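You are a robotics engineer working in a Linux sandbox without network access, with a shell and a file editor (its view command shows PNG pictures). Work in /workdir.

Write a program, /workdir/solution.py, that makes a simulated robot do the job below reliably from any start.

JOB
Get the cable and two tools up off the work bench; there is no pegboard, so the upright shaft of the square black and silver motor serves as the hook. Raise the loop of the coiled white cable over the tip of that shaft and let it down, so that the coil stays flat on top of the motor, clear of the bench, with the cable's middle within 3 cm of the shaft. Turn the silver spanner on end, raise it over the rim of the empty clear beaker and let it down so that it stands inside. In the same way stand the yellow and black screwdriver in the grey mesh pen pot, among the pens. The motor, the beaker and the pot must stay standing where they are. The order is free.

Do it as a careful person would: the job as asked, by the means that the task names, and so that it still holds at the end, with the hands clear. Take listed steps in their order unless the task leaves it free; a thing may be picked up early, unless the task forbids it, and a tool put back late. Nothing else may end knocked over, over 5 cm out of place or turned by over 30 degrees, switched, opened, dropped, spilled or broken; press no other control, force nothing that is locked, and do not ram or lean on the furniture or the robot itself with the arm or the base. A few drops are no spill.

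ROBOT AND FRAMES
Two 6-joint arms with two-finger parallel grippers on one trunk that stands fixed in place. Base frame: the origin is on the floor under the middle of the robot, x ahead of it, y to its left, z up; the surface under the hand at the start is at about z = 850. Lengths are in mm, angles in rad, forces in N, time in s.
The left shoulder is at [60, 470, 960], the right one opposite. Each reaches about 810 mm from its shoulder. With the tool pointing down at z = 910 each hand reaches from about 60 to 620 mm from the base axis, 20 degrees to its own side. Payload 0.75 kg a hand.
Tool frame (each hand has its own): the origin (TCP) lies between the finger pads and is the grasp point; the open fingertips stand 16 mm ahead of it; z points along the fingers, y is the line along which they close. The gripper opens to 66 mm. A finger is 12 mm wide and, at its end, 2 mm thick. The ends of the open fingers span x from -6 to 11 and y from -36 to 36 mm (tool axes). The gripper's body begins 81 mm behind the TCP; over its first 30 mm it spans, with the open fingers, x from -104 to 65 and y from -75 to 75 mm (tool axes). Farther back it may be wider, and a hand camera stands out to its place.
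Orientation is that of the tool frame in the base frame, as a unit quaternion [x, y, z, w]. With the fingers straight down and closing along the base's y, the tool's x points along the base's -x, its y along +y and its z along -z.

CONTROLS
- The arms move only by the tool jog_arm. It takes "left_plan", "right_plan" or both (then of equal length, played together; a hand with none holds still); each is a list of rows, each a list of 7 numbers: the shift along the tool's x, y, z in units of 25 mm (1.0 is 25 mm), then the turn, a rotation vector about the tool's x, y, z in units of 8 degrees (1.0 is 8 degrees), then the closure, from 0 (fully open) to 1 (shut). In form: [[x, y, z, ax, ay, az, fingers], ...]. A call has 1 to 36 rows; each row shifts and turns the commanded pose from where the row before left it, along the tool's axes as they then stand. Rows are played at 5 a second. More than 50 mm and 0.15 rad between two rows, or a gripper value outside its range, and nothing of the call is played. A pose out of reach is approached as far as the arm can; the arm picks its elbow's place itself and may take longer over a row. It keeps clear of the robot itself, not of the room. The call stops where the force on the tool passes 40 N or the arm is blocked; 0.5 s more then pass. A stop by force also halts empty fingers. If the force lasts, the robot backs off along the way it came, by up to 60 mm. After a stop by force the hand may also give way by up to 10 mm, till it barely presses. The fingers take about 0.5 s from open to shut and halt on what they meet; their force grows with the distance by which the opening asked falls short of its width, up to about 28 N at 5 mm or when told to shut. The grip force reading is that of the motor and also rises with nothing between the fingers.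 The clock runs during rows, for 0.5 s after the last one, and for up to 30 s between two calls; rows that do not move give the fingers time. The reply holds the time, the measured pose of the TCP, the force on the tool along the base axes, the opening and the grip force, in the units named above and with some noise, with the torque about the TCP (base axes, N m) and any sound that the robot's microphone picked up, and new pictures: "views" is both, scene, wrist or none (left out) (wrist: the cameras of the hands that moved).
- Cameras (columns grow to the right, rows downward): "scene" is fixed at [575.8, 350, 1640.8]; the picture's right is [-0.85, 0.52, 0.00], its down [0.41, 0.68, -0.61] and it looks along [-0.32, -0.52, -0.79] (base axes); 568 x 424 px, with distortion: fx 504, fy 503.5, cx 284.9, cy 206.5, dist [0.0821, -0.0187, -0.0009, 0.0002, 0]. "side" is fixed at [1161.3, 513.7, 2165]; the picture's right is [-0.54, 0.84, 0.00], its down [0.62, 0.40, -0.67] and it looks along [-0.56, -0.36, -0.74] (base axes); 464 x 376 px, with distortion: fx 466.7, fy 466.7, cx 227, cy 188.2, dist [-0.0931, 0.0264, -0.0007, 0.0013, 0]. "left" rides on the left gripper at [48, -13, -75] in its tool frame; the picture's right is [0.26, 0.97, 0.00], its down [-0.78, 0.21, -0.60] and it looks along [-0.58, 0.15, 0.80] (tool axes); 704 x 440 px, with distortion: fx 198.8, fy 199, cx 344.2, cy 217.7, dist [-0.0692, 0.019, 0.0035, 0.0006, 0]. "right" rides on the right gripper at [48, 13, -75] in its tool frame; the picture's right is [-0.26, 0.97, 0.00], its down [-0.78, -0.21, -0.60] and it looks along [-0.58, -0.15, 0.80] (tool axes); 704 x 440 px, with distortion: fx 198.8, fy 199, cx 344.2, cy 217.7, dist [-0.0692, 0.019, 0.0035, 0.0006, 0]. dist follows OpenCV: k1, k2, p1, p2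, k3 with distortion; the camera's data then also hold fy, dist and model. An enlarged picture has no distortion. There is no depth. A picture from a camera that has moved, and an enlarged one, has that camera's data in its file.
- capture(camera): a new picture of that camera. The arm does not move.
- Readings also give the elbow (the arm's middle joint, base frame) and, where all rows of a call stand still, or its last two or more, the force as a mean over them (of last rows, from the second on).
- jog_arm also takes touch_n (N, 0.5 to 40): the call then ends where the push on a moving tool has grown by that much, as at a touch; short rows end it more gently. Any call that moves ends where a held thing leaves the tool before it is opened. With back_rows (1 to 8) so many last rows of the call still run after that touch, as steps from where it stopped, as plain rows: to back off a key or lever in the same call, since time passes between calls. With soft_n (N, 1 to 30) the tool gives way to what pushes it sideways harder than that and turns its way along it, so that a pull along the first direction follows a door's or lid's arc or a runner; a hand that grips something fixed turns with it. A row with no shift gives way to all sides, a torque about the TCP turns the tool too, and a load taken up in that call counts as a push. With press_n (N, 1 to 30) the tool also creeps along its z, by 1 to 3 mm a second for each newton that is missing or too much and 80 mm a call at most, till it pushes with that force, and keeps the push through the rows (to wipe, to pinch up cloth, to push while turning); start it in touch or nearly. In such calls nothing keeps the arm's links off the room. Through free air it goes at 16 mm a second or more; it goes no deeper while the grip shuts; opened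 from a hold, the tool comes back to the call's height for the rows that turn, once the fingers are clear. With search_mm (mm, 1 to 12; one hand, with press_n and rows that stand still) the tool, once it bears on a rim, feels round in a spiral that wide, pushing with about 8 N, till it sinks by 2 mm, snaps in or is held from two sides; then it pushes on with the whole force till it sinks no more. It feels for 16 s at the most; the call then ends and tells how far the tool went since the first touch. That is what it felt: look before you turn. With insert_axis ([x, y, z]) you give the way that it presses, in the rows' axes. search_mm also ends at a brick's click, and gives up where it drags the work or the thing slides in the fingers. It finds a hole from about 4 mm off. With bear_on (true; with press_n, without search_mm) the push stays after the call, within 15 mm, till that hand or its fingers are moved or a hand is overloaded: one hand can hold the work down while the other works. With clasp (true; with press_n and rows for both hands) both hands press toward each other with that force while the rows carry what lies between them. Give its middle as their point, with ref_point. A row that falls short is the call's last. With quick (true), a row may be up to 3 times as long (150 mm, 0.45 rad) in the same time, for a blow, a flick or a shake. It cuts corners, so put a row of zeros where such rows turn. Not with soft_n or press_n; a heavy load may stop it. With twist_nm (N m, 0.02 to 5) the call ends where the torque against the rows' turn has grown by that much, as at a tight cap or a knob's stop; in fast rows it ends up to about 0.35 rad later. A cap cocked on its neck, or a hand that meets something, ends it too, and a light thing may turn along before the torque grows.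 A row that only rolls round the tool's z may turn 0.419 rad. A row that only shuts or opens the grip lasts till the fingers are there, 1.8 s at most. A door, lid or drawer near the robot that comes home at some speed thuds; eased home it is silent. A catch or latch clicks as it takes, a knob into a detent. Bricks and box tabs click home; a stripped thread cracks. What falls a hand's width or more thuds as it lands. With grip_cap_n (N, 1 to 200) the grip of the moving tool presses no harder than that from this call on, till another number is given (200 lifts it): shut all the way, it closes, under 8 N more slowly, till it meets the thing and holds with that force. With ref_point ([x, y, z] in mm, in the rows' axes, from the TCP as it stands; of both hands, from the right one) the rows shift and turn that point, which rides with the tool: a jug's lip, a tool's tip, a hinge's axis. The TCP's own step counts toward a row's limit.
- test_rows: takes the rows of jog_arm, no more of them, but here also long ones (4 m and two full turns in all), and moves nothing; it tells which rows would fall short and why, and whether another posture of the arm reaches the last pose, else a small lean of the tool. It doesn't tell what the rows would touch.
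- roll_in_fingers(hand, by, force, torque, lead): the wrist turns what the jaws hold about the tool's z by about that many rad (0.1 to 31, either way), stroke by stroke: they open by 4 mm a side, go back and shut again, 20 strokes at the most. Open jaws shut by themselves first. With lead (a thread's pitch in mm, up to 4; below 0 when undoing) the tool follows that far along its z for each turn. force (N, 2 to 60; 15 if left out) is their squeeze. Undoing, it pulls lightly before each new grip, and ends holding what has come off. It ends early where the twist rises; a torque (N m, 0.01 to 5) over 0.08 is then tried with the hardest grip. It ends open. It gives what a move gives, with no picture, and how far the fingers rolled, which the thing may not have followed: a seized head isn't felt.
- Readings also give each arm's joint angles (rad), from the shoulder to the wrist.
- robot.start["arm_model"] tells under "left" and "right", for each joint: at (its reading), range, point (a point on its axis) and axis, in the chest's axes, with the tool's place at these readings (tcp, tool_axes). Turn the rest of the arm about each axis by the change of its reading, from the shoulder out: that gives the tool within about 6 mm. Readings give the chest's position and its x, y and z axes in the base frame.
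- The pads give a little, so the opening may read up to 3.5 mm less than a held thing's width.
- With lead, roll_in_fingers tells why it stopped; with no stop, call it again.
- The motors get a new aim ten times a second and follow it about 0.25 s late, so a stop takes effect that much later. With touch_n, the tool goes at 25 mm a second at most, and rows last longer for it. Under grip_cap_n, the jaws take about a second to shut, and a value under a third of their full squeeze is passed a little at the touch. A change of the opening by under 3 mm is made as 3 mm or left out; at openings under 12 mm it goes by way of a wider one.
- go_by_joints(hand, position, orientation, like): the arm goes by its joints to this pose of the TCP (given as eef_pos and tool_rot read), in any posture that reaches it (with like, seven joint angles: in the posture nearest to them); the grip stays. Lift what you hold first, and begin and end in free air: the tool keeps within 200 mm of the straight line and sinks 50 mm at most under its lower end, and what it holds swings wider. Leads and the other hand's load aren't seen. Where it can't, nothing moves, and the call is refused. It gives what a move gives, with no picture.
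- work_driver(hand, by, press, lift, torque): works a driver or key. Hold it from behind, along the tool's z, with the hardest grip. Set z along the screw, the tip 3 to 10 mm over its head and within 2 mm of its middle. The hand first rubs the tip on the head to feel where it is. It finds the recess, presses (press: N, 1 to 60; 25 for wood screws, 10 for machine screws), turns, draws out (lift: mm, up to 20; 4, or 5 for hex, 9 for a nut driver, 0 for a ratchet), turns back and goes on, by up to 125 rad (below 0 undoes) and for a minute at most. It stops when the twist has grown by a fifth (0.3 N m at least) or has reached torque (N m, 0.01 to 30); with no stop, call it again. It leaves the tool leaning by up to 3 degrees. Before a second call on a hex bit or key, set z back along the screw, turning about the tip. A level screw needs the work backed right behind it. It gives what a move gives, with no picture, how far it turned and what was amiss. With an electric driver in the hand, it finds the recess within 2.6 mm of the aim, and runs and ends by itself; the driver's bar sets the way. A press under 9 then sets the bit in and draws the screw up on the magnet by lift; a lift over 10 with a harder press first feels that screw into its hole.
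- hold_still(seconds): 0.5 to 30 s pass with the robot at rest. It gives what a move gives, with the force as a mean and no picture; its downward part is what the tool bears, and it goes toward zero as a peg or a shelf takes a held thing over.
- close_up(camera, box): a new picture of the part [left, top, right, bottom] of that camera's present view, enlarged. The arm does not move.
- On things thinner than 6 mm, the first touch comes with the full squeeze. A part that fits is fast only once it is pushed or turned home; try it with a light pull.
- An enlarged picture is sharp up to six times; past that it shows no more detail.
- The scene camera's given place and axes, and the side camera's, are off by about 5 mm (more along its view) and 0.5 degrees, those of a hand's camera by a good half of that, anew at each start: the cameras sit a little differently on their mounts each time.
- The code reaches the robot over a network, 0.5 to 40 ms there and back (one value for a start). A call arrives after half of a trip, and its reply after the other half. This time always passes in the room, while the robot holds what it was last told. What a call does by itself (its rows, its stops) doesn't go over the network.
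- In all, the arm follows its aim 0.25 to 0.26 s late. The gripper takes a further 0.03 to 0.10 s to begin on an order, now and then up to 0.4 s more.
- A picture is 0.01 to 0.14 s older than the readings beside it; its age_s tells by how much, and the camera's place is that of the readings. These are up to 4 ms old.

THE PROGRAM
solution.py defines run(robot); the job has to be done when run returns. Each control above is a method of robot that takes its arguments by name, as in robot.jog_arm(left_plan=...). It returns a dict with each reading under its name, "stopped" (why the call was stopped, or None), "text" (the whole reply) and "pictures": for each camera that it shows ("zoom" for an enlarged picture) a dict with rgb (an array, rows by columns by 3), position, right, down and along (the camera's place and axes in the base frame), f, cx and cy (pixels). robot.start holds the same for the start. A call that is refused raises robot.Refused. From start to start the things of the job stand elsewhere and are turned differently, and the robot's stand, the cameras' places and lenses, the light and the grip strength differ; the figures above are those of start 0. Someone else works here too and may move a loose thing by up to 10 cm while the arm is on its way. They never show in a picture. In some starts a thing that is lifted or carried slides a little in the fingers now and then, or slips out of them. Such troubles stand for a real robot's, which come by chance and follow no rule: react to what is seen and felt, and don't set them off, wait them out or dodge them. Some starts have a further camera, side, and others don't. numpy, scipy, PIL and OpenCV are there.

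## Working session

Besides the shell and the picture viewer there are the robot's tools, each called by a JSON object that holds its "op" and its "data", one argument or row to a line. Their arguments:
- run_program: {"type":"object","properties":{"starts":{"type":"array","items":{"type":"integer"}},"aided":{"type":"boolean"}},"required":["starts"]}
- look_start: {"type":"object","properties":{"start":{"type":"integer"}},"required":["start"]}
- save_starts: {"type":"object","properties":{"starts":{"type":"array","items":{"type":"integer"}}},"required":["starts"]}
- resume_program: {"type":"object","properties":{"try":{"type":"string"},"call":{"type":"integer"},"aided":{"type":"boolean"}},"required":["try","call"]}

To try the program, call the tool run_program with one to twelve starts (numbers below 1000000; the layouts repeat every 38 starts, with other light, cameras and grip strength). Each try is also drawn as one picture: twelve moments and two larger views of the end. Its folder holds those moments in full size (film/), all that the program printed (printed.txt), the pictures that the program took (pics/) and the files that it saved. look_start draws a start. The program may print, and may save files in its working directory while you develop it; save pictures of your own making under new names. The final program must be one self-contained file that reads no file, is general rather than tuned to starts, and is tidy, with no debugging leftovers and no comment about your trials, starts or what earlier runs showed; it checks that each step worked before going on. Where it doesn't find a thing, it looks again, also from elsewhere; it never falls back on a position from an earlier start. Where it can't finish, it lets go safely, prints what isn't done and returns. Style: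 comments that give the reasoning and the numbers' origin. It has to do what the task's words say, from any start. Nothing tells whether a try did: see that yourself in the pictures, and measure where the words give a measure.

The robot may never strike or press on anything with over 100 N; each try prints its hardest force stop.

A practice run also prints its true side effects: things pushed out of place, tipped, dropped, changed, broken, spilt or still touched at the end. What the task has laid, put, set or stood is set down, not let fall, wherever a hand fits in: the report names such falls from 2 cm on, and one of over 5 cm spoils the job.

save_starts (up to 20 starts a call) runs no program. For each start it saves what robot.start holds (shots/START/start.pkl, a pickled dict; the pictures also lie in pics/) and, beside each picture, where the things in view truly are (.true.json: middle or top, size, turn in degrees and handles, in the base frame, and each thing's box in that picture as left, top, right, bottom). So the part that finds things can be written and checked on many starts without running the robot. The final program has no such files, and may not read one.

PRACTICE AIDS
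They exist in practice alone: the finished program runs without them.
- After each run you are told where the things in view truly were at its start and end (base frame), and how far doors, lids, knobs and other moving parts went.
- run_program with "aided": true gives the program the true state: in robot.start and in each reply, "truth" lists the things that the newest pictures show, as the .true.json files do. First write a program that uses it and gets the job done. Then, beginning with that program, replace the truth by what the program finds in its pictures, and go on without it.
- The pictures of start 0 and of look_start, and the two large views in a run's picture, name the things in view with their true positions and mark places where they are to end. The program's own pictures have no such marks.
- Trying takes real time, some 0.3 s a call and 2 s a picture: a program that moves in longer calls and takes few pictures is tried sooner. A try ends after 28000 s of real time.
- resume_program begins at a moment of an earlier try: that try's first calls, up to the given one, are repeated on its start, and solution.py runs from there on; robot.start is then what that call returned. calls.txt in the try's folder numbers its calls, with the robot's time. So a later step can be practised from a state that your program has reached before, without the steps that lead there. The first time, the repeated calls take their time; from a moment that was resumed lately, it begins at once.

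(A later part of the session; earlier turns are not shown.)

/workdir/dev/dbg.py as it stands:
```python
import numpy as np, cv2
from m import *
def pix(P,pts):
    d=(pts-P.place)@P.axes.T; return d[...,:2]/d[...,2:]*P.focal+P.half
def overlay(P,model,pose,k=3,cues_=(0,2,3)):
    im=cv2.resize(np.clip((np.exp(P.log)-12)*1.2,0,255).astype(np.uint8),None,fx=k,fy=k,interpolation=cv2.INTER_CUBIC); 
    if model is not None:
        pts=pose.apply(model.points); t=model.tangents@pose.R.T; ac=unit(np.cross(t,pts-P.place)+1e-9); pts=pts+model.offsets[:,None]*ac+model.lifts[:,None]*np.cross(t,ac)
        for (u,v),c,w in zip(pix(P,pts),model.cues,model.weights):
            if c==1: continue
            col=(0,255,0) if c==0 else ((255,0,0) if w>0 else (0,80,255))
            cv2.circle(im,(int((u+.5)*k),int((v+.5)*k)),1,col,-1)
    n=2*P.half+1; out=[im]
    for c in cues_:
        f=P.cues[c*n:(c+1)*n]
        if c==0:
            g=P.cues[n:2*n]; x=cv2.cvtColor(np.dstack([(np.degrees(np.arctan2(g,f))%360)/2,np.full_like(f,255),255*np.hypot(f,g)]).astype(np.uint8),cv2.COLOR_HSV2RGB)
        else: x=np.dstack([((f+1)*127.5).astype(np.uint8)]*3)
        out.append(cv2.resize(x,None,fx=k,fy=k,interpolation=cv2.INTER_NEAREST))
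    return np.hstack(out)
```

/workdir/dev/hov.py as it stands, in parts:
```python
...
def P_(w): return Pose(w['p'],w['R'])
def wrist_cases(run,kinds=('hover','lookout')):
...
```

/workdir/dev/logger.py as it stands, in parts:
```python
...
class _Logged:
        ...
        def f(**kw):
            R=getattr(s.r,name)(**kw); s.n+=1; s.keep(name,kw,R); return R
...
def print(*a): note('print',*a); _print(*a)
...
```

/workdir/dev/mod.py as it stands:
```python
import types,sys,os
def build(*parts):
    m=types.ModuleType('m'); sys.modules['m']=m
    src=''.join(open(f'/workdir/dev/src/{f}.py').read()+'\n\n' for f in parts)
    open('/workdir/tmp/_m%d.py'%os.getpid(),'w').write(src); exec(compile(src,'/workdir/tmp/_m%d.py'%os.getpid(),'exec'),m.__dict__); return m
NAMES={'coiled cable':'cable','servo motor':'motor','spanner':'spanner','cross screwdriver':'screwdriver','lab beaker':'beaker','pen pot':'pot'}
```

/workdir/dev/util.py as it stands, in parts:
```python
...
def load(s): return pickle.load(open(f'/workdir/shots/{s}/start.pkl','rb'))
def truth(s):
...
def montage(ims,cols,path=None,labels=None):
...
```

```bash
cd /workdir/dev; cat src/e_job*; cat logger.py; cat mk.sh only.sh
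```

```text
SURE = {"motor": 0.6, "cable": 0.62, "pot": 0.42, "screwdriver": 0.72, "spanner": 0.6, "spanner on edge": 0.74, "beaker": 0.47}
EXPECTED = 0.12
SURE_NEAR = {"cable": 0.62, "spanner": 0.33, "spanner on edge": 0.5, "screwdriver": 0.6}
SURE_HAND = 0.3
SURE_HELD = {"cable": 0.45, "spanner": 0.5, "screwdriver": 0.5}
SURE_PLACED = {"cable": 0.45, "spanner": 0.45, "screwdriver": 0.6}
AREA_MIDDLE, AREA_SPANS = np.array([420.0, 0.0, BENCH]), (216, 576)
EASIEST_FIRST = ("motor", "cable", "pot", "screwdriver", "spanner", "beaker")
ORDER = ("cable", "spanner", "screwdriver")
ATTEMPTS = 9


def note(*words):
    pass


def discs(centre, *sizes):
    return np.array([centre + radius * level(a) + height * UP for radius, height in sizes for a in np.arange(12) * np.pi / 6])


class Camera:
    def __init__(self, robot, name):
        self.robot, self.name = robot, name
        self.whole = View(robot.start["pictures"][name])
        self.skews = {}
        self.backdrops = {}

    def skew(self, name=None):
        return self.skews.get(name, np.median(list(self.skews.values()) or [np.zeros(3)], 0))

    def frame(self, points):
        pixels = self.whole.project(points + self.skew())
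        pixels = np.clip(pixels[pixels[:, 0] > -1e4], 0, self.whole.size).astype(int)
        if len(pixels) > 1 and np.ptp(pixels, axis=0).min() > 20:
            return [*pixels.min(0).tolist(), *pixels.max(0).tolist()]

    def picture(self, box=None):
        if box:
            return self.robot.close_up(camera=self.name, box=box)["pictures"]["zoom"]
        return self.robot.capture(camera=self.name)["pictures"][self.name]


@dataclass
class Load:
    name: str
    arm: Arm
    origin: Pose
    offset: np.ndarray
    grip: Pose
    held: Pose
    ray: np.ndarray = None
    returns: int = 0

    @property
    def pose(self):
        return self.arm.pose @ self.held


class Job:
    def __init__(self, robot):
        self.robot = robot
        self.arms = [Arm(robot, side) for side in ("left", "right")]
        self.cameras = [Camera(robot, name) for name in ("scene", "side") if name in robot.start["pictures"]]
        self.eyes = [camera.whole.place for camera in self.cameras]
        self.things = {}
        self.looks = {name: name for pair in TARGET.items() for name in pair}
        self.placed = set()
        self.load = None
        self.tried = {name: [] for name in TARGET}

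    def view(self, camera, picture, target=None, shown=None, erased=()):
        hidden = [solid + camera.skew(target) for arm in self.arms if arm is not shown for solid in arm.solids()]
        return View(picture, hidden, erased)

    def wrist_patch(self, arm, centre, radius):
        picture = self.robot.capture(camera=arm.side)["pictures"][arm.side]
        view = View({**picture, "position": picture["position"] + arm.offset}, arm.solids()[:4])
        return Patch(view, centre, radius)

    def candidates(self, name, look, patches, centre, spans):
        model, sure = MODELS[look], SURE[look]
        known = self.things.get(name) if look == self.looks[name] else None
        guesses = [known] if known else []
        centre = np.array([*centre[:2], BENCH + REST.get(name, 0)])
        for camera, patch in patches.items():
            found = search(patch, model, centre + camera.skew(name), spans)[:2]
            guesses += [pose.shifted(-camera.skew(name)) for score, pose in found if score > sure - 0.05]
        for guess in guesses:
            support, sightings = EXPECTED * (guess is known), {}
            for camera, patch in patches.items():
                window = 8 if guess is known and name in camera.skews else 25 if camera.skews else 45
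                twist = (0, 0, 0.1 if model.period else 0)
                score, pose = fit([patch], model, guess.shifted(camera.skew(name)), (window, window, 0), twist)
                visible = share(patch, model, pose)
                note("locate", name, camera.name, guess is known, score, visible, pose, look)
                support += score - sure * visible
                if score > (max(visible, 0.4) * (sure - EXPECTED) if guess is known else sure):
                    sightings[camera] = pose
            if sightings:
                yield support, look, guess is known, sightings

    def locate(self, name, patches, centre, spans, refine=True):
        looks = [name, "spanner on edge"] if name == "spanner" and self.tried[name] else [name]
        options = [option for look in looks for option in self.candidates(name, look, patches, centre, spans)]
        if not options:
            return False
        _, self.looks[name], unmoved, sightings = max(options, key=lambda option: option[0])
        if refine or not unmoved:
            place = np.mean([pose.p - camera.skew(name) for camera, pose in sightings.items()], 0)
            self.things[name] = Pose(place, next(iter(sightings.values())).R)
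            for camera, pose in sightings.items():
                camera.skews[name] = pose.p - place
        return True

    def survey(self, pictures=None):
        patches = {camera: Patch(self.view(camera, pictures[camera.name] if pictures else camera.picture()),
                                 AREA_MIDDLE + 40 * UP, 700) for camera in self.cameras}
        finished = [*self.placed, *(TARGET[name] for name in self.placed)]
        return [name for name in EASIEST_FIRST if name not in finished
                and (name in self.things and self.locate(name, patches, self.things[name].p, (110, 110))
                     or self.locate(name, patches, AREA_MIDDLE, AREA_SPANS))]

    def hunt(self, name):
        for y in (0, -350, 350):
            spot = AREA_MIDDLE + (0, y, 0)
            views = {camera: self.view(camera, camera.picture(camera.frame(discs(spot, (300, 0))))) for camera in self.cameras}
            if self.locate(name, {camera: Patch(view, spot, 400) for camera, view in views.items()}, spot, (216, 216)):
                return
        for arm, y in itertools.product(self.arms, (60, 330)):
            spot = np.array([400, np.sign(arm.shoulder[1]) * y, BENCH + REST.get(name, 0)])
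            self.travel(arm, lookout(arm, pointing(bearing(spot - arm.shoulder), 0.5), spot))
            if name in self.survey():
                return self.park()
            found = search(self.wrist_patch(arm, spot, 400), MODELS[self.looks[name]], spot, (216, 216))
            self.park()
            if found and found[0][0] > SURE[self.looks[name]]:
                self.things[name] = found[0][1]
                return
        raise Setback(f"the {name} is nowhere to be seen")

    def surroundings(self, name):
        top = HOVER[name] + LENGTH.get(name, MOTOR_H) + 25
        centre = self.things[TARGET[name]].p
        return centre + top / 3 * UP, discs(centre, (150, 0), (160, 95), (110, top))

    def take_backdrops(self, name):
        target, patches = TARGET[name], {}
        centre, points = self.surroundings(name)
        for camera in self.cameras:
            balls = load_balls(name, self.things[name].shifted(camera.skew(name)))
            ghost = [discs(ball[:3], (ball[3] + 12, 0), (ball[3], ball[3])) for ball in balls]
            box = camera.frame(points)
            picture = camera.picture(box)
            camera.backdrops[name] = box, self.view(camera, picture, erased=ghost)
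            patches[camera] = Patch(self.view(camera, picture), centre, 280)
        if not self.locate(target, patches, self.things[target].p, (110, 110)):
            raise Setback(f"a closer look does not show the {target}")

    def room(self, arm, *without):
        stood = [TARGET[name] for name in self.placed if name in LENGTH]
        return Room(self.things, stood, self.arms, arm, without)

    def travel(self, arm, goal):
        opening = max(arm.opening, OPEN * (1 - arm.closure))
        if self.load and self.load.arm is arm:
            name, held = self.load.name, self.load.held
            droops = (0, 0.45, 0.9) if name in LENGTH else (0,)
            swayed = np.concatenate([load_balls(name, pivoted(name, held, droop)) for droop in droops])
            arm.glide(self.room(arm, name).way(goal, opening, load_balls(name, held), swayed), 22)
        else:
            arm.glide(self.room(arm).way(goal, opening), 35)
        arm.settle(goal)

    def rise(self, arm, height):
        if height - arm.pose.p[2] > 15:
            arm.glide([raised(arm, arm.pose, height - arm.pose.p[2])], 18)

    def park(self):
        for arm in self.arms:
            if np.linalg.norm(arm.pose.p - arm.offset - arm.parked.p) > 40:
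                self.rise(arm, ABOVE_ALL)
                self.travel(arm, arm.parked.shifted(arm.offset))
            arm.correct(-arm.offset)

    def aim_by_wrist(self, arm, name):
        model, guess = MODELS[self.looks[name]], self.things[name]
        patch = self.wrist_patch(arm, guess.p, 220)
        score, seen = fit([patch], model, guess, (100, 100, 0), (0, 0, 0.3), doubt=0.1)
        note("hover", name, score, share(patch, model, seen), guess, seen, patch, arm.pose)
        if flat_distance(seen.p, guess.p) > 25 or score < max(share(patch, model, seen), 0.4) * SURE_NEAR[self.looks[name]]:
            return False
        arm.correct(guess.p - seen.p)
        self.things[name] = Pose(guess.p, seen.R)
        return True

    def pick(self, name):
        def choose(arms, habit):
            return best_grasp([self.room(arm, name) for arm in arms], self.eyes, name, self.things[name],
                              self.things[TARGET[name]], self.tried[name], habit)

        arm, grip = choose(self.arms, 0.0)
        arm.closure = 1 - GRIP_OPENING[name] / OPEN
        self.travel(arm, lookout(arm, (self.things[name] @ grip).R, self.things[name].p))

        confirmed = name in self.survey()
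        guess = self.things[name]
        patch = self.wrist_patch(arm, guess.p, 280)
        found = search(patch, MODELS[self.looks[name]], guess.p, (45, 45) if confirmed else (130, 130))
        note("lookout", name, confirmed, guess, found[:3], patch, arm.pose)
        if not found or found[0][0] < SURE_NEAR[self.looks[name]]:
            raise Setback(f"the hand's camera does not find the {name}")
        seen = found[0][1]
        self.things[name] = Pose(guess.p if confirmed else seen.p, seen.R)
        arm, grip = choose([arm], 1.0)
        arm.correct(self.things[name].p - seen.p)
        hover = (self.things[name] @ grip).shifted(50 * UP)
        self.travel(arm, raised(arm, hover, 70))
        arm.move(hover)
        if not self.aim_by_wrist(arm, name):
            raise Setback(f"the {name} is no longer under the hand")

        self.tried[name].append((arm.side, grip))
        for _ in range(3):
            tool = self.things[name] @ grip
            arm.move(tool.shifted(20 * UP))
            short = arm.lower(tool)
            note("down", name, short, tool, arm.pose)
            if short > 14:
                raise Setback(f"the fingers met something above the {name}")
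            arm.correct(-short * UP)
            if not self.aim_by_wrist(arm, name):
                raise Setback(f"the {name} is not between the fingers")
            if flat_distance((self.things[name] @ grip).p, arm.pose.p) < 8:
                break
            self.rise(arm, tool.p[2] + 20)
        held = in_hand(name, grip)
        self.load = load = Load(name, arm, arm.pose, arm.offset, held, held)
        arm.shut()
        note("shut", name, arm.opening, arm.pose)
        if not HELD_WIDTH[name][0] < arm.opening < HELD_WIDTH[name][1]:
            arm.set_fingers(GRIP_OPENING[name])
            raise Setback(f"the fingers did not close on the {name}")
        if name == "spanner" and arm.opening < 8:
            load.grip = load.held = held @ Pose(8 * UP, turn((np.pi / 2, 0, 0)))

    def changes(self, camera, name, picture, shown=None):
        target = TARGET[name]
        patch = Patch(self.view(camera, picture, target, shown), self.surroundings(name)[0], 280, camera.backdrops[name][1])
        patch.place = patch.place - camera.skew(target)
        return patch

    def sight(self, load, resting):
        name, arm, target, model = load.name, load.arm, TARGET[load.name], RAISED[load.name]
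        pictures = {camera: camera.picture(camera.backdrops[name][0]) for camera in self.cameras}
        cameras = [camera for camera in self.cameras if target in camera.skews]
        if name in LENGTH and not resting:
            patches = [self.changes(camera, name, pictures[camera], arm) for camera in cameras]
            patches = [patch for patch in patches if patch.share(arm.pose.apply(arm.shape(arm.opening)[0])) > 0.5]
            if not patches:
                return False
            score, astray = find_hand(patches, arm.pose.p, arm.solids(), 16 * (len(patches) > 1))
            note("hand", name, score, astray, len(patches), patches, resting, arm.pose)
            if score < SURE_HAND:
                return False
            arm.correct(astray)
        plain = {camera: Patch(self.view(camera, picture), self.surroundings(name)[0], 280) for camera, picture in pictures.items()}
        if not self.locate(target, plain, self.things[target].p, (110, 110), False):
            return False
        patches = [self.changes(camera, name, pictures[camera]) for camera in cameras]
        patches = [patch for patch in patches if share(patch, model, load.pose) > 0.4]
        if not patches:
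            return False
        if name in LENGTH:
            score, seen = find_held(patches, name, arm.pose, load.held if resting else load.grip, resting)
        else:
            score, seen = fit(patches, model, load.pose, (32, 32, 20 * (len(patches) > 1 and not resting)), (0.18, 0.18, 0.3), 4.0)
        visible = sum(share(patch, model, seen) for patch in patches)
        note("sight", name, score, visible, len(patches), load.pose, seen, self.things[target], patches, resting, arm.pose)
        if score < SURE_HELD[name] * max(visible, 0.4):
            return False
        if name == "cable":
            arm.correct(((seen @ load.held.inverse()).p - arm.pose.p) * (1, 1, 0))
        elif resting and seen.R[:, 0] @ load.pose.R[:, 0] > np.cos(0.2):
            return True
        load.held = arm.pose.inverse() @ seen
        ray = UP if len(patches) > 1 else patches[0].place - seen.p
        load.ray = ray / ray[2]
        return True

    def well_placed(self, load, placing):
        target = self.things[TARGET[load.name]].p
        if load.name == "cable":
            return flat_distance(load.pose.p, target) < 18 and flat_distance(load.pose.apply((RING_TO_MIDDLE, 0, 0)), target) < 22
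        tip, top = load.pose.apply(tool_ends(load.name, load.held))
        behind = (target - tip) @ unit((top - tip) * (1, 1, 0))
        return flat_distance(tip + (RIM_H - FLOOR) * placing.slope, target) < 28 and (load.name == "spanner" or behind > 14)

    def place(self, load):
        name, arm = load.name, load.arm
        shun, aimed = [], False
        self.rise(arm, arm.pose.p[2] + 130)
        arm.correct(-arm.offset)
        for _ in range(10):
            if not arm.holds():
                raise Setback("it slipped out of the fingers")
            placing = best_placing(self.room(arm, name), self.eyes, name, load.held, self.things[TARGET[name]], arm.pose,
                                   habit=3.0 if aimed else 0.15, shun=shun)
            if placing is None:
                raise Setback("the hand cannot bring it there")
            near = (flat_distance(arm.pose.p, placing.above.p) < 15
                    and np.linalg.norm(turn_between(arm.pose.R, placing.above.R)) < 0.14)
            self.travel(arm, placing.above)
            if not (aimed and near):
                aimed = self.sight(load, False)
                if not aimed:
                    shun.append(placing.above.R)
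                continue
            short = arm.lower(placing.down, placing.slope)
            note("lowered", name, short, placing.down, arm.pose)
            if short < (16 if name == "cable" else 30):
                arm.correct(-short * load.ray)
                self.sight(load, True)
                if arm.holds() and short > -OVERSHOOT and self.well_placed(load, placing):
                    return self.let_go(load, placing)
            elif name in LENGTH and abs(RIM_H - FLOOR - short) < 25:
                arm.correct((RIM_H - FLOOR - short) * load.ray)
            arm.glide([arm.pose.shifted(max(placing.above.p[2] - arm.pose.p[2], 20) * placing.slope)], 18)
            aimed = False
        raise Setback("it could not be brought into place")

    def let_go(self, load, placing):
        arm = load.arm
        self.things[load.name] = load.pose
        self.placed.add(load.name)
        arm.set_fingers(LET_GO[load.name])
        arm.glide([arm.pose.shifted(pose.p - placing.down.p) for pose in (placing.eased, placing.away)], 6)
        self.rise(arm, arm.pose.p[2] + 90)

    def put_back(self, load):
        arm, name = load.arm, load.name
        if not arm.holds():
            if flat_distance(load.pose.p, self.things[TARGET[name]].p) < 50 and load.pose.p[2] > BENCH + 50:
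                self.placed.add(name)
            return
        load.returns += 1
        if load.returns <= 3:
            if flat_distance(arm.pose.p, load.origin.p) > 40 or np.linalg.norm(turn_between(arm.pose.R, load.origin.R)) > 0.3:
                self.rise(arm, BENCH + 80 + HOVER[name] * (1 + (name != "cable")))
                self.travel(arm, raised(arm, load.origin, 130))
            arm.correct(load.offset - arm.offset)
            arm.move(load.origin.shifted(40 * UP))
            arm.lower(load.origin)
        elif load.returns == 4:
            arm.lower(arm.pose.shifted((load.origin.p - arm.pose.p) * UP))
        arm.set_fingers(GRIP_OPENING[name])

    def in_place(self, name):
        target = TARGET[name]
        foot = self.things[target].p
        result = False
        for camera in self.cameras:
            patch = self.changes(camera, name, camera.picture(camera.backdrops[name][0]))
            if name == "cable":
                score, pose = search(patch, RAISED[name], foot + (MOTOR_H + REST[name]) * UP, (24, 24))[0]
                good = flat_distance(pose.apply((RING_TO_MIDDLE, 0, 0)), foot) < 30
            else:
                score, pose = find_stood([patch], name, foot + FLOOR * UP)
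                good = True
            note("in place", name, camera.name, score, good, pose, foot, patch)
            result |= good and score > SURE_PLACED[name]
        return result

    def attempt(self, name):
        seen = self.survey()
        for wanted in (name, TARGET[name]):
            if wanted not in seen:
                self.hunt(wanted)
        self.take_backdrops(name)
        self.pick(name)
        self.place(self.load)

    def do(self):
        self.survey(self.robot.start["pictures"])
        attempts = dict.fromkeys(ORDER, 0)
        for _ in range(2 * len(ORDER) * ATTEMPTS):
            try:
                if self.load:
                    self.put_back(self.load)
                    self.load = None
                self.park()
                self.placed = {name for name in sorted(self.placed) if self.in_place(name)}
                left = [name for name in ORDER if name not in self.placed and attempts[name] < ATTEMPTS]
                if not left:
                    break
                name = min(left, key=lambda name: attempts[name] // 3)
                attempts[name] += 1
                self.attempt(name)
            except (Setback, self.robot.Refused) as trouble:
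                print(f"Setback: {trouble}.")
        for name, target in TARGET.items():
            print(f"The {name} is in its place at the {target}." if name in self.placed else f"Not done: the {name} is not at the {target}.")


def run(robot):
    Job(robot).do()


import pickle as _pickle, time as _time, traceback as _tb
_SCENE_ONLY=False
_LOG=[]
_Patch=Patch
class Patch(_Patch):
    def __init__(s,view,centre,radius,earlier=None):
        _Patch.__init__(s,view,centre,radius,earlier); s.src=(view,centre.copy(),radius,earlier)
def _view(v):
    if v is None: return None
    if not hasattr(v,'packed'): v.packed=dict(vars(v),rgb=cv2.imencode('.png',v.rgb)[1],clear=cv2.imencode('.png',v.clear)[1])
    return v.packed
def _plain(w):
    if isinstance(w,Patch): return dict(view=_view(w.src[0]),centre=w.src[1],radius=w.src[2],earlier=_view(w.src[3]),place=w.place.copy())
    if isinstance(w,Pose): return dict(p=w.p.copy(),R=w.R.copy())
    if isinstance(w,(list,tuple)): return [_plain(x) for x in w]
    return w
def note(*words): _LOG.append(dict(name='note',words=_plain(words)))
class _Logged:
    def __init__(s,robot):
        s.r=robot; s.n=0; s.start=dict(robot.start); s.Refused=robot.Refused
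        s.keep('start',{},robot.start)
        if _SCENE_ONLY: s.start['pictures']={k:v for k,v in s.start['pictures'].items() if k!='side'}
        s.start.pop('truth',None)
    def keep(s,name,kw,R):
        d={k:v for k,v in R.items() if k not in('pictures',)}
        d['pictures']={c:{k:(v if k!='rgb' else cv2.imencode('.png',v)[1]) for k,v in p.items()} for c,p in R['pictures'].items()}
        _LOG.append(dict(n=s.n,name=name,kw=kw,R=d,wall=_time.time()))
    def __getattr__(s,name):
        def f(**kw):
            R=getattr(s.r,name)(**kw); s.n+=1; s.keep(name,kw,R); return R
        return f
_print=print
def print(*a): note('print',*a); _print(*a)
def run(robot):
    try: Job(_Logged(robot)).do()
    except Exception: print(_tb.format_exc())
    finally: _pickle.dump(_LOG,open('log.pkl','wb'))
#!/bin/bash
# usage: mk.sh [log|scene|final]
cd /workdir/dev
for f in a_geom b_see c_arm d_plan e_job; do cat src/$f.py; echo; echo; done > ../solution.py
[ "$1" != final ] && cat logger.py >> ../solution.py
[ "$1" = scene ] && sed -i 's/^_SCENE_ONLY=False/_SCENE_ONLY=True/' ../solution.py
python -m py_compile ../solution.py && wc -l ../solution.py
#!/bin/bash
# usage: only.sh '("screwdriver",)' [log|scene]
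cd /workdir/dev; ./mk.sh ${2:-log}; sed -i "s/^ORDER = .*/ORDER = $1/" ../solution.py; grep -n '^ORDER' ../solution.py
```

```bash
cd /workdir/dev; cat lg.py; python lg.py 017_start19 1 80 q | cut -c1-260 | head -150
```

```text
import pickle, numpy as np, cv2, sys
from util import *
from mod import NAMES
np.set_printoptions(suppress=True,precision=1,linewidth=220)
def loadlog(run):
    L=pickle.load(open(f'/workdir/runs/{run}/log.pkl','rb'))
    for e in L:
        if 'R' not in e: continue
        for c,p in e['R']['pictures'].items():
            p['rgb']=cv2.imdecode(p['rgb'],cv2.IMREAD_COLOR)
            for k in('position','right','down','along'): p[k]=np.array(p[k],float)
    return L
def fm(w):
    if isinstance(w,dict) and 'view' in w: return 'P'
    if isinstance(w,dict):
        R=w['R']; x=R[:,0]
        return '<%s az%d el%d>'%(' '.join('%.0f'%v for v in w['p']),np.degrees(np.arctan2(x[1],x[0])),np.degrees(np.arcsin(np.clip(x[2],-1,1))))
    if isinstance(w,list): return '['+' '.join(fm(x) for x in w)+']'
    if isinstance(w,(float,np.floating)): return '%.2f'%w
    return str(w)
def dump(run,a=0,b=10**6,locate=False,calls=True):
    n=0; T={}
    for e in loadlog(run):
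        n=e.get('n',n)
        if 'R' in e:
            for t in e['R'].get('truth',[]):
                if t['name'] in NAMES and 'centre' in t: T[NAMES[t['name']]]=t
        if not a<=n<=b: continue
        if e['name']=='note':
            w=e['words']
            if w[0]=='locate' and not locate: continue
            t=T.get(w[1]) if isinstance(w[1],str) else None
            print('     #',' '.join(fm(x) for x in w),'' if t is None else ' TRUE %s %d'%(np.array(t['centre']).round().astype(int),t['yaw']))
        elif not calls: continue
        elif e['name']=='jog_arm':
            s='left' if 'left_plan' in e['kw'] else 'right'; P=np.array(e['kw'][s+'_plan']); R=e['R']
            print(n,'t%.0f'%R['time'],s[0],len(P),'P' if 'press_n' in e['kw'] else '','d%.0f'%np.linalg.norm(P[:,:3].sum(0)*25),'c%.2f'%P[-1,6],np.array(R[s+'_eef_pos']),'w',R[s+'_gripper_width'],'F',np.array(R[s+'_contact_force']),(R['stopped'] or '')[:70])
        else: print(n,e['name'],*e['kw'].values())
if __name__=='__main__':
    a=sys.argv[2:]; dump(sys.argv[1],*map(int,a[:2]),locate='l' in a,calls='q' not in a)
     # lookout screwdriver True <312 230 865 az-27 el0> [[0.98 <297 228 865 az-28 el0>] [0.51 <284 234 865 az163 el0>] [0.50 <317 218 865 az-28 el0>]] P <298 204 1025 az-27 el0>  TRUE [310 224 865] -27
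     # hover screwdriver 0.56 0.43 <312 230 865 az-28 el0> <317 228 865 az-27 el0> P <248 263 921 az-28 el0>  TRUE [310 224 865] -27
     # down screwdriver 1.31 <248 261 871 az-27 el0> <250 259 873 az-27 el0>  TRUE [310 224 865] -27
     # hover screwdriver 0.40 0.38 <312 230 865 az-27 el0> <315 236 865 az-28 el0> P <250 259 871 az-27 el0>  TRUE [310 224 865] -27
     # down screwdriver -1.00 <249 262 871 az-28 el0> <253 256 870 az-27 el1>  TRUE [310 224 865] -27
     # hover screwdriver 0.48 0.43 <312 230 865 az-28 el0> <310 226 865 az-26 el0> P <253 256 871 az-27 el1>  TRUE [310 224 865] -27
     # shut screwdriver 32.90 <255 260 871 az-27 el1>  TRUE [311 225 866] -26
     # print Setback: the left arm was stopped in row 11 (left hand): the held thing left the tool; the commanded pose is now the measured one. 
     # lookout screwdriver True <268 244 865 az-17 el0> [[0.99 <261 242 865 az-17 el0>] [0.99 <261 242 865 az-17 el0>] [0.50 <241 246 865 az175 el0>]] P <232 225 1024 az-18 el9>  TRUE [268 238 865] -16
     # hover screwdriver 0.69 0.59 <268 244 865 az-17 el0> <268 246 865 az-16 el0> P <198 264 928 az-19 el10>  TRUE [268 238 865] -16
     # down screwdriver -26.40 <198 264 872 az-18 el9> <199 262 846 az-18 el10>  TRUE [268 238 865] -16
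     # hover screwdriver 0.25 0.51 <268 244 865 az-16 el0> <248 245 865 az-15 el0> P <199 262 872 az-18 el10>  TRUE [268 238 865] -16
     # print Setback: the screwdriver is not between the fingers. 
     # lookout screwdriver True <267 244 865 az-16 el0> [[0.94 <257 241 865 az-19 el0>] [0.72 <260 240 865 az-18 el0>] [0.52 <236 244 865 az170 el0>]] P <258 218 1028 az163 el0>  TRUE [268 238 865] -16
     # hover screwdriver 0.87 1.00 <267 244 865 az-19 el0> <266 246 865 az-17 el0> P <200 266 928 az160 el-1>  TRUE [268 238 865] -16
     # down screwdriver -12.79 <201 264 871 az162 el0> <201 263 859 az162 el0>  TRUE [268 238 865] -16
     # hover screwdriver 0.55 1.00 <267 244 865 az-17 el0> <294 242 865 az-16 el0> P <201 263 871 az162 el0>  TRUE [268 238 865] -16
     # print Setback: the screwdriver is not between the fingers. 
```

```bash
cd /workdir/dev; cat util.py hov.py; ls /workdir; ls /workdir/tries 2>/dev/null | tail -20; df -h /workdir | tail -1
```

```text
import pickle, json, numpy as np, cv2, glob, os
def load(s): return pickle.load(open(f'/workdir/shots/{s}/start.pkl','rb'))
def truth(s):
    T={}
    for f in sorted(glob.glob(f'/workdir/shots/{s}/pics/*.true.json')):
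        for t in json.load(open(f))['things']:
            n=t['name']
            if 'top' in t: n+=' top'
            if n=='ballpoint pen':
                T.setdefault('pens',{})[tuple(t['centre'])]=t
            else: T[n]=t
    return T
def montage(ims,cols,path=None,labels=None):
    h=max(i.shape[0] for i in ims); w=max(i.shape[1] for i in ims)
    rows=(len(ims)+cols-1)//cols
    M=np.zeros((rows*h,cols*w,3),np.uint8)
    for k,i in enumerate(ims):
        if i.ndim==2: i=np.dstack([i]*3)
        i=np.ascontiguousarray(i).copy()
        if labels is not None: cv2.putText(i,str(labels[k]),(3,14),cv2.FONT_HERSHEY_SIMPLEX,0.5,(0,255,0),1)
        M[k//cols*h:k//cols*h+i.shape[0],k%cols*w:k%cols*w+i.shape[1]]=i
    if path: cv2.imwrite(path,M[:,:,::-1])
    return M
from scipy.spatial.transform import Rotation as Rot
def proj(c,P):
    d=np.asarray(P,float)-c['position']; z=d@c['along']; x=d@c['right']/z; y=d@c['down']/z
    if 'dist' in c:
        k1,k2,p1,p2,k3=c['dist']; r2=x*x+y*y; g=1+k1*r2+k2*r2*r2+k3*r2**3
        x,y=x*g+2*p1*x*y+p2*(r2+2*x*x), y*g+p1*(r2+2*y*y)+2*p2*x*y
    return np.stack([c['cx']+c['f']*x,c['cy']+c.get('fy',c['f'])*y],-1)
def corners(t):
    s=np.array(t['size'])/2; R=Rot.from_euler('z',t['yaw'],degrees=True)
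    return R.apply([[a*s[0],b*s[1],c*s[2]] for a in (-1,1) for b in (-1,1) for c in (-1,1)])+t['centre']
import os; os.environ['OPENBLAS_NUM_THREADS']='1'
from lg import *
from mod import *
build('a_geom','b_see','c_arm','d_plan','e_job'); from m import *
from dbg import *
import types
def P_(w): return Pose(w['p'],w['R'])
def wrist_cases(run,kinds=('hover','lookout')):
    L=loadlog(run); S=L[0]['R']; arms={s:Arm(types.SimpleNamespace(start=S),s) for s in('left','right')}; last=None; T={}
    for i,e in enumerate(L):
        if 'R' in e:
            if 'left_eef_pos' in e['R']:
                for a in arms.values(): a.read(e['R'])
            for t in e['R'].get('truth',[]):
                if t['name'] in NAMES and 'centre' in t: T[NAMES[t['name']]]=t
            if e['name']=='capture' and e['kw']['camera'] in arms: last=e
        elif e['words'][0] in kinds:
            a=arms[last['kw']['camera']]; w=e['words']
            yield dict(run=run,n=last['n'],kind=w[0],name=w[1],w=w,pic=last['R']['pictures'][a.side],hid=a.solids()[:4],tool=a.pose,true=T.get(w[1]),opening=a.opening,side=a.side)
if __name__=='__main__':
    ims=[];lab=[]
    for run in sys.argv[1:]:
        cnt={}
        for c in wrist_cases(run,('hover',)):
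            cnt[c['name']]=cnt.get(c['name'],0)+1
            if cnt[c['name']]>2: continue
            w=c['w']; g,f=P_(w[4]),P_(w[5]); V=View(c['pic'],c['hid']); P=Patch(V,g.p,125)
            im=overlay(P,MODELS[c['name']],f,2,()); n=2*P.half+1
            m=cv2.resize((np.abs(P.cues[2*n:3*n])==0).astype(np.uint8),None,fx=2,fy=2)>0; im[m]=im[m]//2+np.array([0,0,70],np.uint8)
            ims.append(im); lab.append('%s %d %.2f/%.2f z%.0f'%(run,c['n'],w[2],w[3],f.p[2]))
    montage(ims,4,'../tmp/a.png',lab)
__pycache__
dev
pics
runs
shots
solution.py
start0
tmp
/dev/vda        252G  6.0G   76G   8% /
```

```bash
cd /workdir/dev; python lg.py 017_start19 14 140 | cut -c1-230 | head -120
```

```text
14 t34 l 1  d6 c0.06 [233.1 260.  991.5] w 62.0 F [  9.2 -12.8   3.6] 
15 t36 l 6  d70 c0.06 [233.8 260.3 929.8] w 62.0 F [ 0.7 -2.1  8.4] 
16 t36 l 1  d8 c0.06 [233.3 261.1 920.6] w 62.0 F [-1.4 -1.1  5.9] 
17 capture left
     # hover screwdriver 0.56 0.43 <312 230 865 az-28 el0> <317 228 865 az-27 el0> P <248 263 921 az-28 el0>  TRUE [310 224 865] -27
18 t38 l 3  d30 c0.06 [239.1 256.8 892.3] w 62.0 F [ 1.  -2.8  7.9] 
19 t42 l 16 P d0 c0.06 [239.5 256.3 876.1] w 62.0 F [ 0.7 -3.1  7.6] 
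20 t43 l 7 P d0 c0.06 [239.9 255.8 872.7] w 61.6 F [ 0.1 -1.9 11.2] 
21 t45 l 6 P d0 c0.06 [239.9 255.9 872.8] w 61.7 F [-0.5 -1.7 10.6] 
     # down screwdriver 1.31 <248 261 871 az-27 el0> <250 259 873 az-27 el0>  TRUE [310 224 865] -27
22 capture left
     # hover screwdriver 0.40 0.38 <312 230 865 az-27 el0> <315 236 865 az-28 el0> P <250 259 871 az-27 el0>  TRUE [310 224 865] -27
23 t46 l 2  d20 c0.06 [236.6 262.2 879.6] w 62.0 F [ -1.   -0.3 -11. ] 
24 t47 l 2  d15 c0.06 [242.7 263.8 894.7] w 62.0 F [ 1.8 -3.1 -9.3] 
25 t51 l 16 P d0 c0.06 [245.2 259.1 886.7] w 62.0 F [ 1.5 -2.4  7.5] 
26 t54 l 13 P d0 c0.06 [245.2 259.3 874.1] w 62.0 F [ 0.5 -3.4  7.7] 
27 t56 l 6 P d0 c0.06 [245.8 258.5 871.8] w 61.6 F [ 0.3 -1.5 11.9] 
28 t58 l 6 P d0 c0.06 [245.8 258.5 871.8] w 61.7 F [-0.3 -2.  10.8] 
     # down screwdriver -1.00 <249 262 871 az-28 el0> <253 256 870 az-27 el1>  TRUE [310 224 865] -27
29 capture left
     # hover screwdriver 0.48 0.43 <312 230 865 az-28 el0> <310 226 865 az-26 el0> P <253 256 871 az-27 el1>  TRUE [310 224 865] -27
30 t60 l 6 P d0 c1.00 [246.7 259.7 871.3] w 32.9 F [ 2.2 -2.4 11.3] 
     # shut screwdriver 32.90 <255 260 871 az-27 el1>  TRUE [311 225 866] -26
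31 t64 l 11  d130 c1.00 [244.  264.2 988.5] w 0.0 F [ 2.8 -4.2  3.2] stopped in row 11 (left hand): the held thing left the tool; the comma
     # print Setback: the left arm was stopped in row 11 (left hand): the held thing left the tool; the commanded pose is now the measured one. 
32 t64 l 2  d22 c1.00 [ 243.3  265.7 1001.8] w 0.0 F [ 0.3  0.4 -9.9] 
33 t71 l 29  d142 c1.00 [ 189.2  301.1 1137.7] w 0.0 F [-5.5  4.8 -9.8] 
34 capture scene
35 capture side
36 close_up scene [194, 132, 430, 424]
37 close_up side [237, 110, 372, 301]
38 t81 l 27  d136 c0.06 [ 234.   222.6 1031.1] w 62.2 F [0.8 0.6 5.8] 
39 t82 l 1  d7 c0.06 [ 232.3  225.3 1024.1] w 62.2 F [ 2.2 -3.5  6.7] 
40 capture scene
41 capture side
42 capture left
     # lookout screwdriver True <268 244 865 az-17 el0> [[0.99 <261 242 865 az-17 el0>] [0.99 <261 242 865 az-17 el0>] [0.50 <241 246 865 az175 el0>]] P <232 225 1024 az-18 el9>  TRUE [268 238 865] -16
43 t85 l 3  d64 c0.06 [191.7 261.5 988. ] w 62.2 F [  5.3 -12.3   4. ] 
44 t87 l 6  d66 c0.06 [191.2 262.5 928.3] w 62.2 F [-0.8 -1.9  8.2] 
45 capture left
     # hover screwdriver 0.69 0.59 <268 244 865 az-17 el0> <268 246 865 az-16 el0> P <198 264 928 az-19 el10>  TRUE [268 238 865] -16
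46 t89 l 4  d36 c0.06 [192.1 262.5 891.8] w 62.2 F [-1.1 -3.   8.2] 
47 t92 l 16 P d0 c0.06 [192.3 262.4 880. ] w 62.2 F [-0.1 -4.   8. ] 
48 t95 l 9 P d0 c0.06 [192.2 262.3 873.7] w 62.2 F [ 0.1 -3.5  8.2] 
49 t96 l 6 P d0 c0.06 [192.3 261.8 868.8] w 62.2 F [ 1.  -3.3  7.9] 
50 t98 l 6 P d0 c0.06 [192.3 262.5 864.5] w 62.2 F [ 0.2 -2.8  7.8] 
51 t100 l 6 P d0 c0.06 [192.3 262.1 859.5] w 62.2 F [ 0.7 -2.7  8.1] 
52 t102 l 6 P d0 c0.06 [192.4 261.7 854.8] w 62.2 F [-1.2 -3.1  7.5] 
53 t103 l 6 P d0 c0.06 [192.3 262.1 849.6] w 62.2 F [-0.4 -1.3  8.1] 
54 t105 l 6 P d0 c0.06 [192.5 261.6 846.9] w 62.2 F [-0.2 -2.5  8.3] 
55 t106 l 6 P d0 c0.06 [192.6 261.8 845.7] w 62.2 F [-0.5 -3.3  7.3] 
     # down screwdriver -26.40 <198 264 872 az-18 el9> <199 262 846 az-18 el10>  TRUE [268 238 865] -16
56 capture left
     # hover screwdriver 0.25 0.51 <268 244 865 az-16 el0> <248 245 865 az-15 el0> P <199 262 872 az-18 el10>  TRUE [268 238 865] -16
     # print Setback: the screwdriver is not between the fingers. 
57 t109 l 12  d138 c0.06 [191.1 268.5 972.5] w 62.2 F [  1.2  -0.9 -10.7] 
58 t115 l 27  d160 c0.06 [ 188.6  299.1 1135.2] w 62.2 F [ -6.6   6.9 -12.5] 
59 capture scene
60 capture side
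61 close_up scene [194, 132, 430, 424]
62 close_up side [237, 109, 371, 301]
63 t120 l 7  d152 c0.06 [ 257.9  218.  1028.2] w 62.2 F [-5.1 10.5 -4. ] 
64 capture scene
65 capture side
66 capture left
     # lookout screwdriver True <267 244 865 az-16 el0> [[0.94 <257 241 865 az-19 el0>] [0.72 <260 240 865 az-18 el0>] [0.52 <236 244 865 az170 el0>]] P <258 218 1028 az163 el0>  TRUE [268 238 865] -16
67 t124 l 4  d89 c0.06 [195.3 259.2 988.5] w 62.2 F [  7.3 -12.7   4. ] 
68 t125 l 1  d7 c0.06 [191.4 263.1 990.8] w 62.2 F [  7.5 -12.2   4. ] 
69 t127 l 6  d69 c0.06 [189.9 262.5 928.3] w 62.2 F [2.4 0.  7.7] 
70 capture left
     # hover screwdriver 0.87 1.00 <267 244 865 az-19 el0> <266 246 865 az-17 el0> P <200 266 928 az160 el-1>  TRUE [268 238 865] -16
71 t128 l 4  d37 c0.06 [190.3 261.6 891.5] w 62.2 F [ 0.3 -1.1  6.8] 
72 t132 l 16 P d0 c0.06 [189.9 261.7 878.6] w 62.2 F [-1.3 -2.1  8. ] 
73 t134 l 8 P d0 c0.06 [189.9 261.4 872. ] w 62.2 F [ 0.6 -2.5  8.6] 
74 t136 l 6 P d0 c0.06 [190.1 260.9 867.8] w 62.2 F [ 0.3 -2.8  8.6] 
75 t138 l 6 P d0 c0.06 [189.9 261.8 862.9] w 62.2 F [-0.5 -1.7  7.2] 
76 t139 l 6 P d0 c0.06 [189.9 261.3 859.9] w 62.2 F [ 0.5 -3.6  8.2] 
77 t140 l 6 P d0 c0.06 [190.1 261.4 858.7] w 62.2 F [-0.3 -1.3  8.2] 
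     # down screwdriver -12.79 <201 264 871 az162 el0> <201 263 859 az162 el0>  TRUE [268 238 865] -16
78 capture left
     # hover screwdriver 0.55 1.00 <267 244 865 az-17 el0> <294 242 865 az-16 el0> P <201 263 871 az162 el0>  TRUE [268 238 865] -16
     # print Setback: the screwdriver is not between the fingers. 
79 t143 l 12  d139 c0.06 [189.1 267.1 985.7] w 62.2 F [  0.9  -0.2 -10.4] 
80 t145 l 7  d148 c0.06 [ 191.1  295.9 1130.4] w 62.2 F [ 0.8 -2.2 -9.4] 
81 t146 l 1  d4 c0.06 [ 190.3  298.6 1133.6] w 62.2 F [ 4.6 -7.1  2. ] 
82 capture scene
83 capture side
84 close_up scene [194, 132, 430, 424]
85 close_up side [237, 110, 372, 301]
86 t155 l 27  d122 c0.06 [ 239.3  255.8 1033.7] w 62.2 F [ 0.2 -0.7  7. ] 
87 t156 l 1  d9 c0.06 [ 240.3  253.  1026.1] w 62.2 F [1.3 0.2 6.9] 
88 capture scene
89 capture side
90 capture left
     # lookout screwdriver True <267 244 865 az-16 el0> [[0.98 <261 240 865 az-16 el0>] [0.98 <261 240 865 az-16 el0>] [0.52 <245 243 865 az174 el0>]] P <240 253 1026 az-17 el10>  TRUE [268 238 865] -16
91 t160 l 3  d62 c0.06 [193.2 258.5 980.4] w 62.2 F [  6.7 -11.6   4.2] 
92 t162 l 6  d64 c0.06 [192.4 260.4 923.2] w 62.2 F [-0.2 -1.8  8.8] 
93 capture left
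     # hover screwdriver 0.69 0.59 <267 244 865 az-16 el0> <266 248 865 az-16 el0> P <198 264 923 az-16 el10>  TRUE [268 238 865] -16
94 t164 l 4  d37 c0.06 [192.3 263.2 886.6] w 62.2 F [-0.4 -2.1  9.4] 
95 t167 l 16 P d0 c0.06 [192.5 262.9 876.7] w 62.2 F [-0.9 -2.6  8.5] 
96 t170 l 10 P d0 c0.06 [192.6 263.2 870.7] w 62.2 F [-0.3 -2.6  9.1] 
97 t172 l 6 P d0 c0.06 [192.6 263.3 866.5] w 62.2 F [ 0.1 -2.1  8. ] 
98 t173 l 6 P d0 c0.06 [193.  262.7 861.9] w 62.2 F [-0.1 -1.6  9. ] 
99 t175 l 6 P d0 c0.06 [192.7 263.  858.2] w 62.2 F [-1.6 -0.9  7.8] 
100 t177 l 6 P d0 c0.06 [193.  262.9 853.1] w 62.2 F [ 0.6 -2.2  8.5] 
101 t178 l 6 P d0 c0.06 [193.1 262.6 848.7] w 62.2 F [ 2.2 -1.6  8.4] 
102 t180 l 6 P d0 c0.06 [193.  263.  843.6] w 62.2 F [ 0.4 -1.2  7.5] 
103 t181 l 6 P d0 c0.06 [193.4 262.4 841.1] w 62.2 F [ 1.1 -3.3  9.7] 
104 t182 l 6 P d0 c0.06 [193.2 262.6 839.7] w 62.2 F [ 0.  -1.7  8.6] 
105 t183 l 6 P d0 c0.06 [193.1 262.8 839.6] w 62.2 F [ 0.2 -2.4  8.1] 
     # down screwdriver -27.03 <199 265 867 az-16 el9> <200 263 840 az-16 el10>  TRUE [268 238 865] -16
106 capture left
     # hover screwdriver 0.21 0.51 <267 244 865 az-16 el0> <254 259 865 az-15 el0> P <200 263 867 az-16 el10>  TRUE [268 238 865] -16
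     # print Setback: the screwdriver is not between the fingers. 
107 t186 l 12  d143 c0.06 [191.5 268.3 971.5] w 62.2 F [  0.7  -1.  -11.4] 
108 t192 l 27  d162 c0.06 [ 188.8  300.  1136.9] w 62.2 F [ -5.6   6.3 -11.6] 
109 capture scene
110 capture side
111 close_up scene [194, 132, 430, 424]
```

```bash
cd /workdir/dev; cat > hov2.py <<'E'
from hov import *
run=sys.argv[1]; ims=[];lab=[]
for c in wrist_cases(run,('hover',)):
    w=c['w']; g,f=P_(w[4]),P_(w[5]); im=c['pic']['rgb'].copy()
    ims.append(cv2.resize(im,None,fx=.6,fy=.6,interpolation=cv2.INTER_AREA)); lab.append('%d %.2f/%.2f d%.0f'%(c['n'],w[2],w[3],np.linalg.norm(g.p-f.p)))
a,b=map(int,sys.argv[2:4])
montage(ims[a:b],3,'../tmp/a.png',lab[a:b])
E
python hov2.py 017_start19 0 12
```

```text
(no output)
```

View /workdir/tmp/a.png

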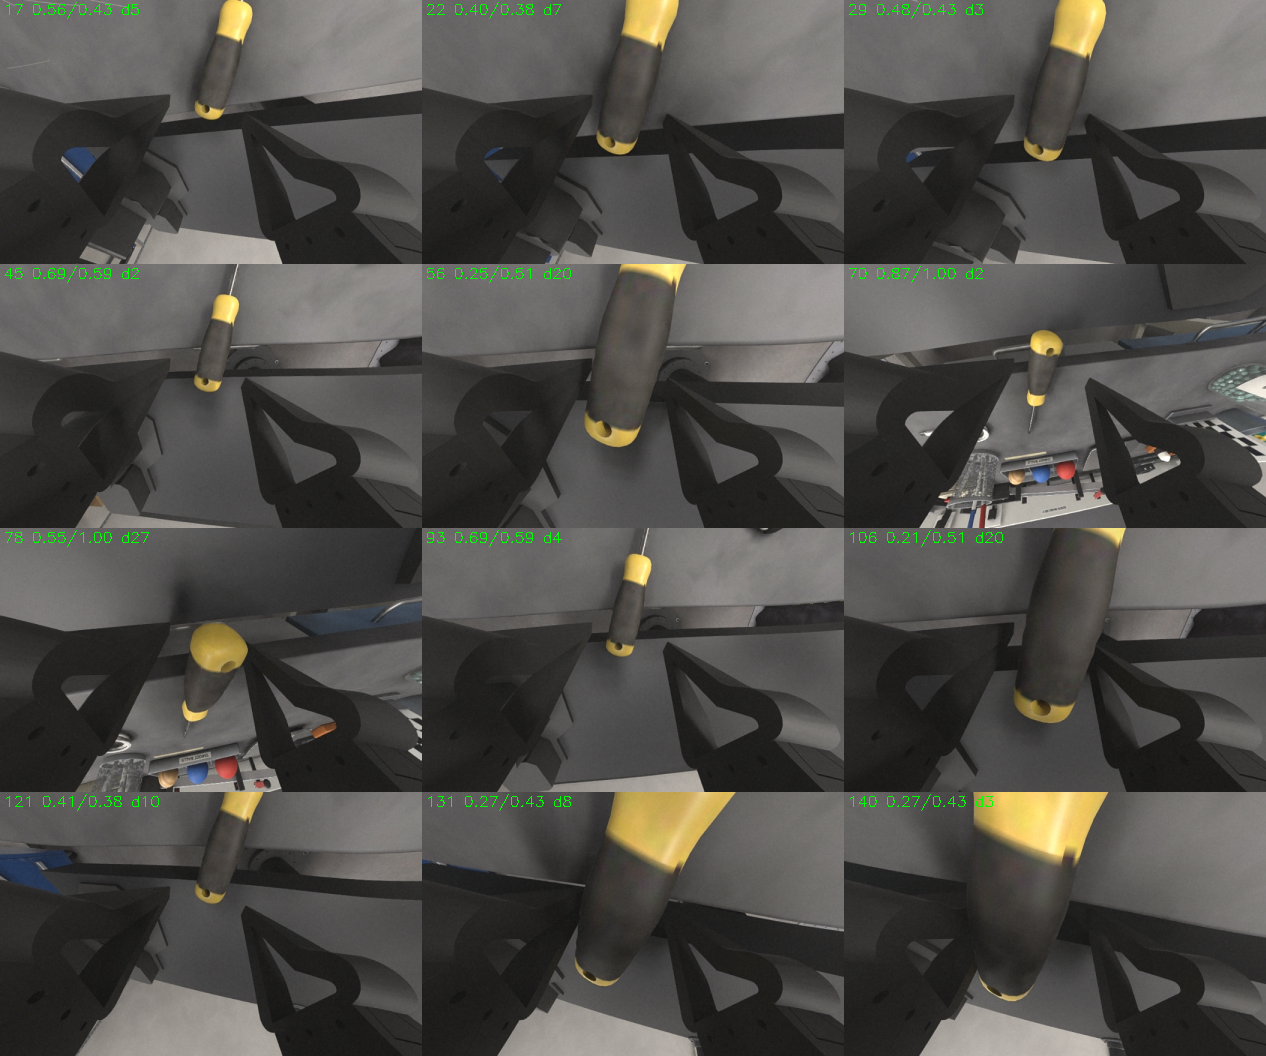

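```bash
cd /workdir/dev; cat > downs.py <<'E'
import pickle,glob,sys,numpy as np
from collections import defaultdict
D=defaultdict(list)
for f in sorted(sum([glob.glob(f'/workdir/runs/{r}_*/log.pkl') for r in sys.argv[1:]],[])):
    L=pickle.load(open(f,'rb')); first=True
    for e in L:
        if e['name']=='note':
            w=e['words']
            if w[0]=='lookout': first=True
            if w[0]=='down' and first:
                first=False; D[w[1]].append((round(w[2]),int(w[3]['p'][0]),f.split('/')[3]))
for k,v in D.items():
    print(k,sorted(x[0] for x in v)); print('  low:',sorted(v)[:8])
E
python downs.py 012 013 014 015 016 017
python - <<'E'
from util import *
import numpy as np
T=truth(19); print(T.keys())
for s in list(range(0,38)):
    T=truth(s)
    for k,t in T.items():
        if 'bench' in k and 'top' in t:
            print(s,k,t['top'],t['size'],t['yaw'],end=' | ')
    print()
E
```

```text
screwdriver [-31, -29, -29, -28, -27, -26, -13, -12, -6, -2, -2, -1, -1, -1, -1, -1, -1, 0, 0, 0, 0, 0, 0, 0, 0, 0, 0, 0, 0, 0, 0, 0, 0, 0, 0, 0, 0, 0, 0, 0, 0, 0, 0, 1, 1, 1, 1, 1, 1, 1, 1, 1, 1, 1, 1, 1, 1, 1, 1, 1, 1, 1, 1, 1, 1, 1, 1, 1, 1, 1, 1, 1, 3, 3, 3]
  low: [(-31, 198, '017_start19'), (-29, 198, '017_start19'), (-29, 198, '017_start19'), (-28, 198, '017_start19'), (-27, 198, '017_start19'), (-26, 198, '017_start19'), (-13, 200, '017_start19'), (-12, 200, '017_start19')]
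cable [-4, -3, -3, -2, -2, -2, -2, 0, 0, 1, 1, 1, 2, 2, 2, 3, 3, 4, 4, 4, 4, 7, 7]
  low: [(-4, 213, '015_start20'), (-3, 269, '015_start35'), (-3, 319, '014_start7'), (-2, 224, '014_start6'), (-2, 229, '014_start37'), (-2, 264, '015_start28'), (-2, 292, '015_start17'), (0, 246, '014_start25')]
spanner [-4, -4, -1, -1, -1, -1, -1, 0, 0, 0, 0, 0, 0, 0, 0, 0, 0, 0, 1, 1, 1, 4]
  low: [(-4, 269, '014_start37'), (-4, 269, '015_start33'), (-1, 246, '014_start13'), (-1, 247, '015_start28'), (-1, 296, '015_start35'), (-1, 343, '015_start16'), (-1, 382, '014_start31'), (0, 244, '015_start23')]
dict_keys(['coiled cable', 'servo motor', 'spanner', 'beaker top', 'cross screwdriver', 'pen pot top', 'pens', 'lab beaker', 'turntable switch', 'pen pot', 'speed dial', 'reset button', 'wooden ball', 'roll timer switch'])
```

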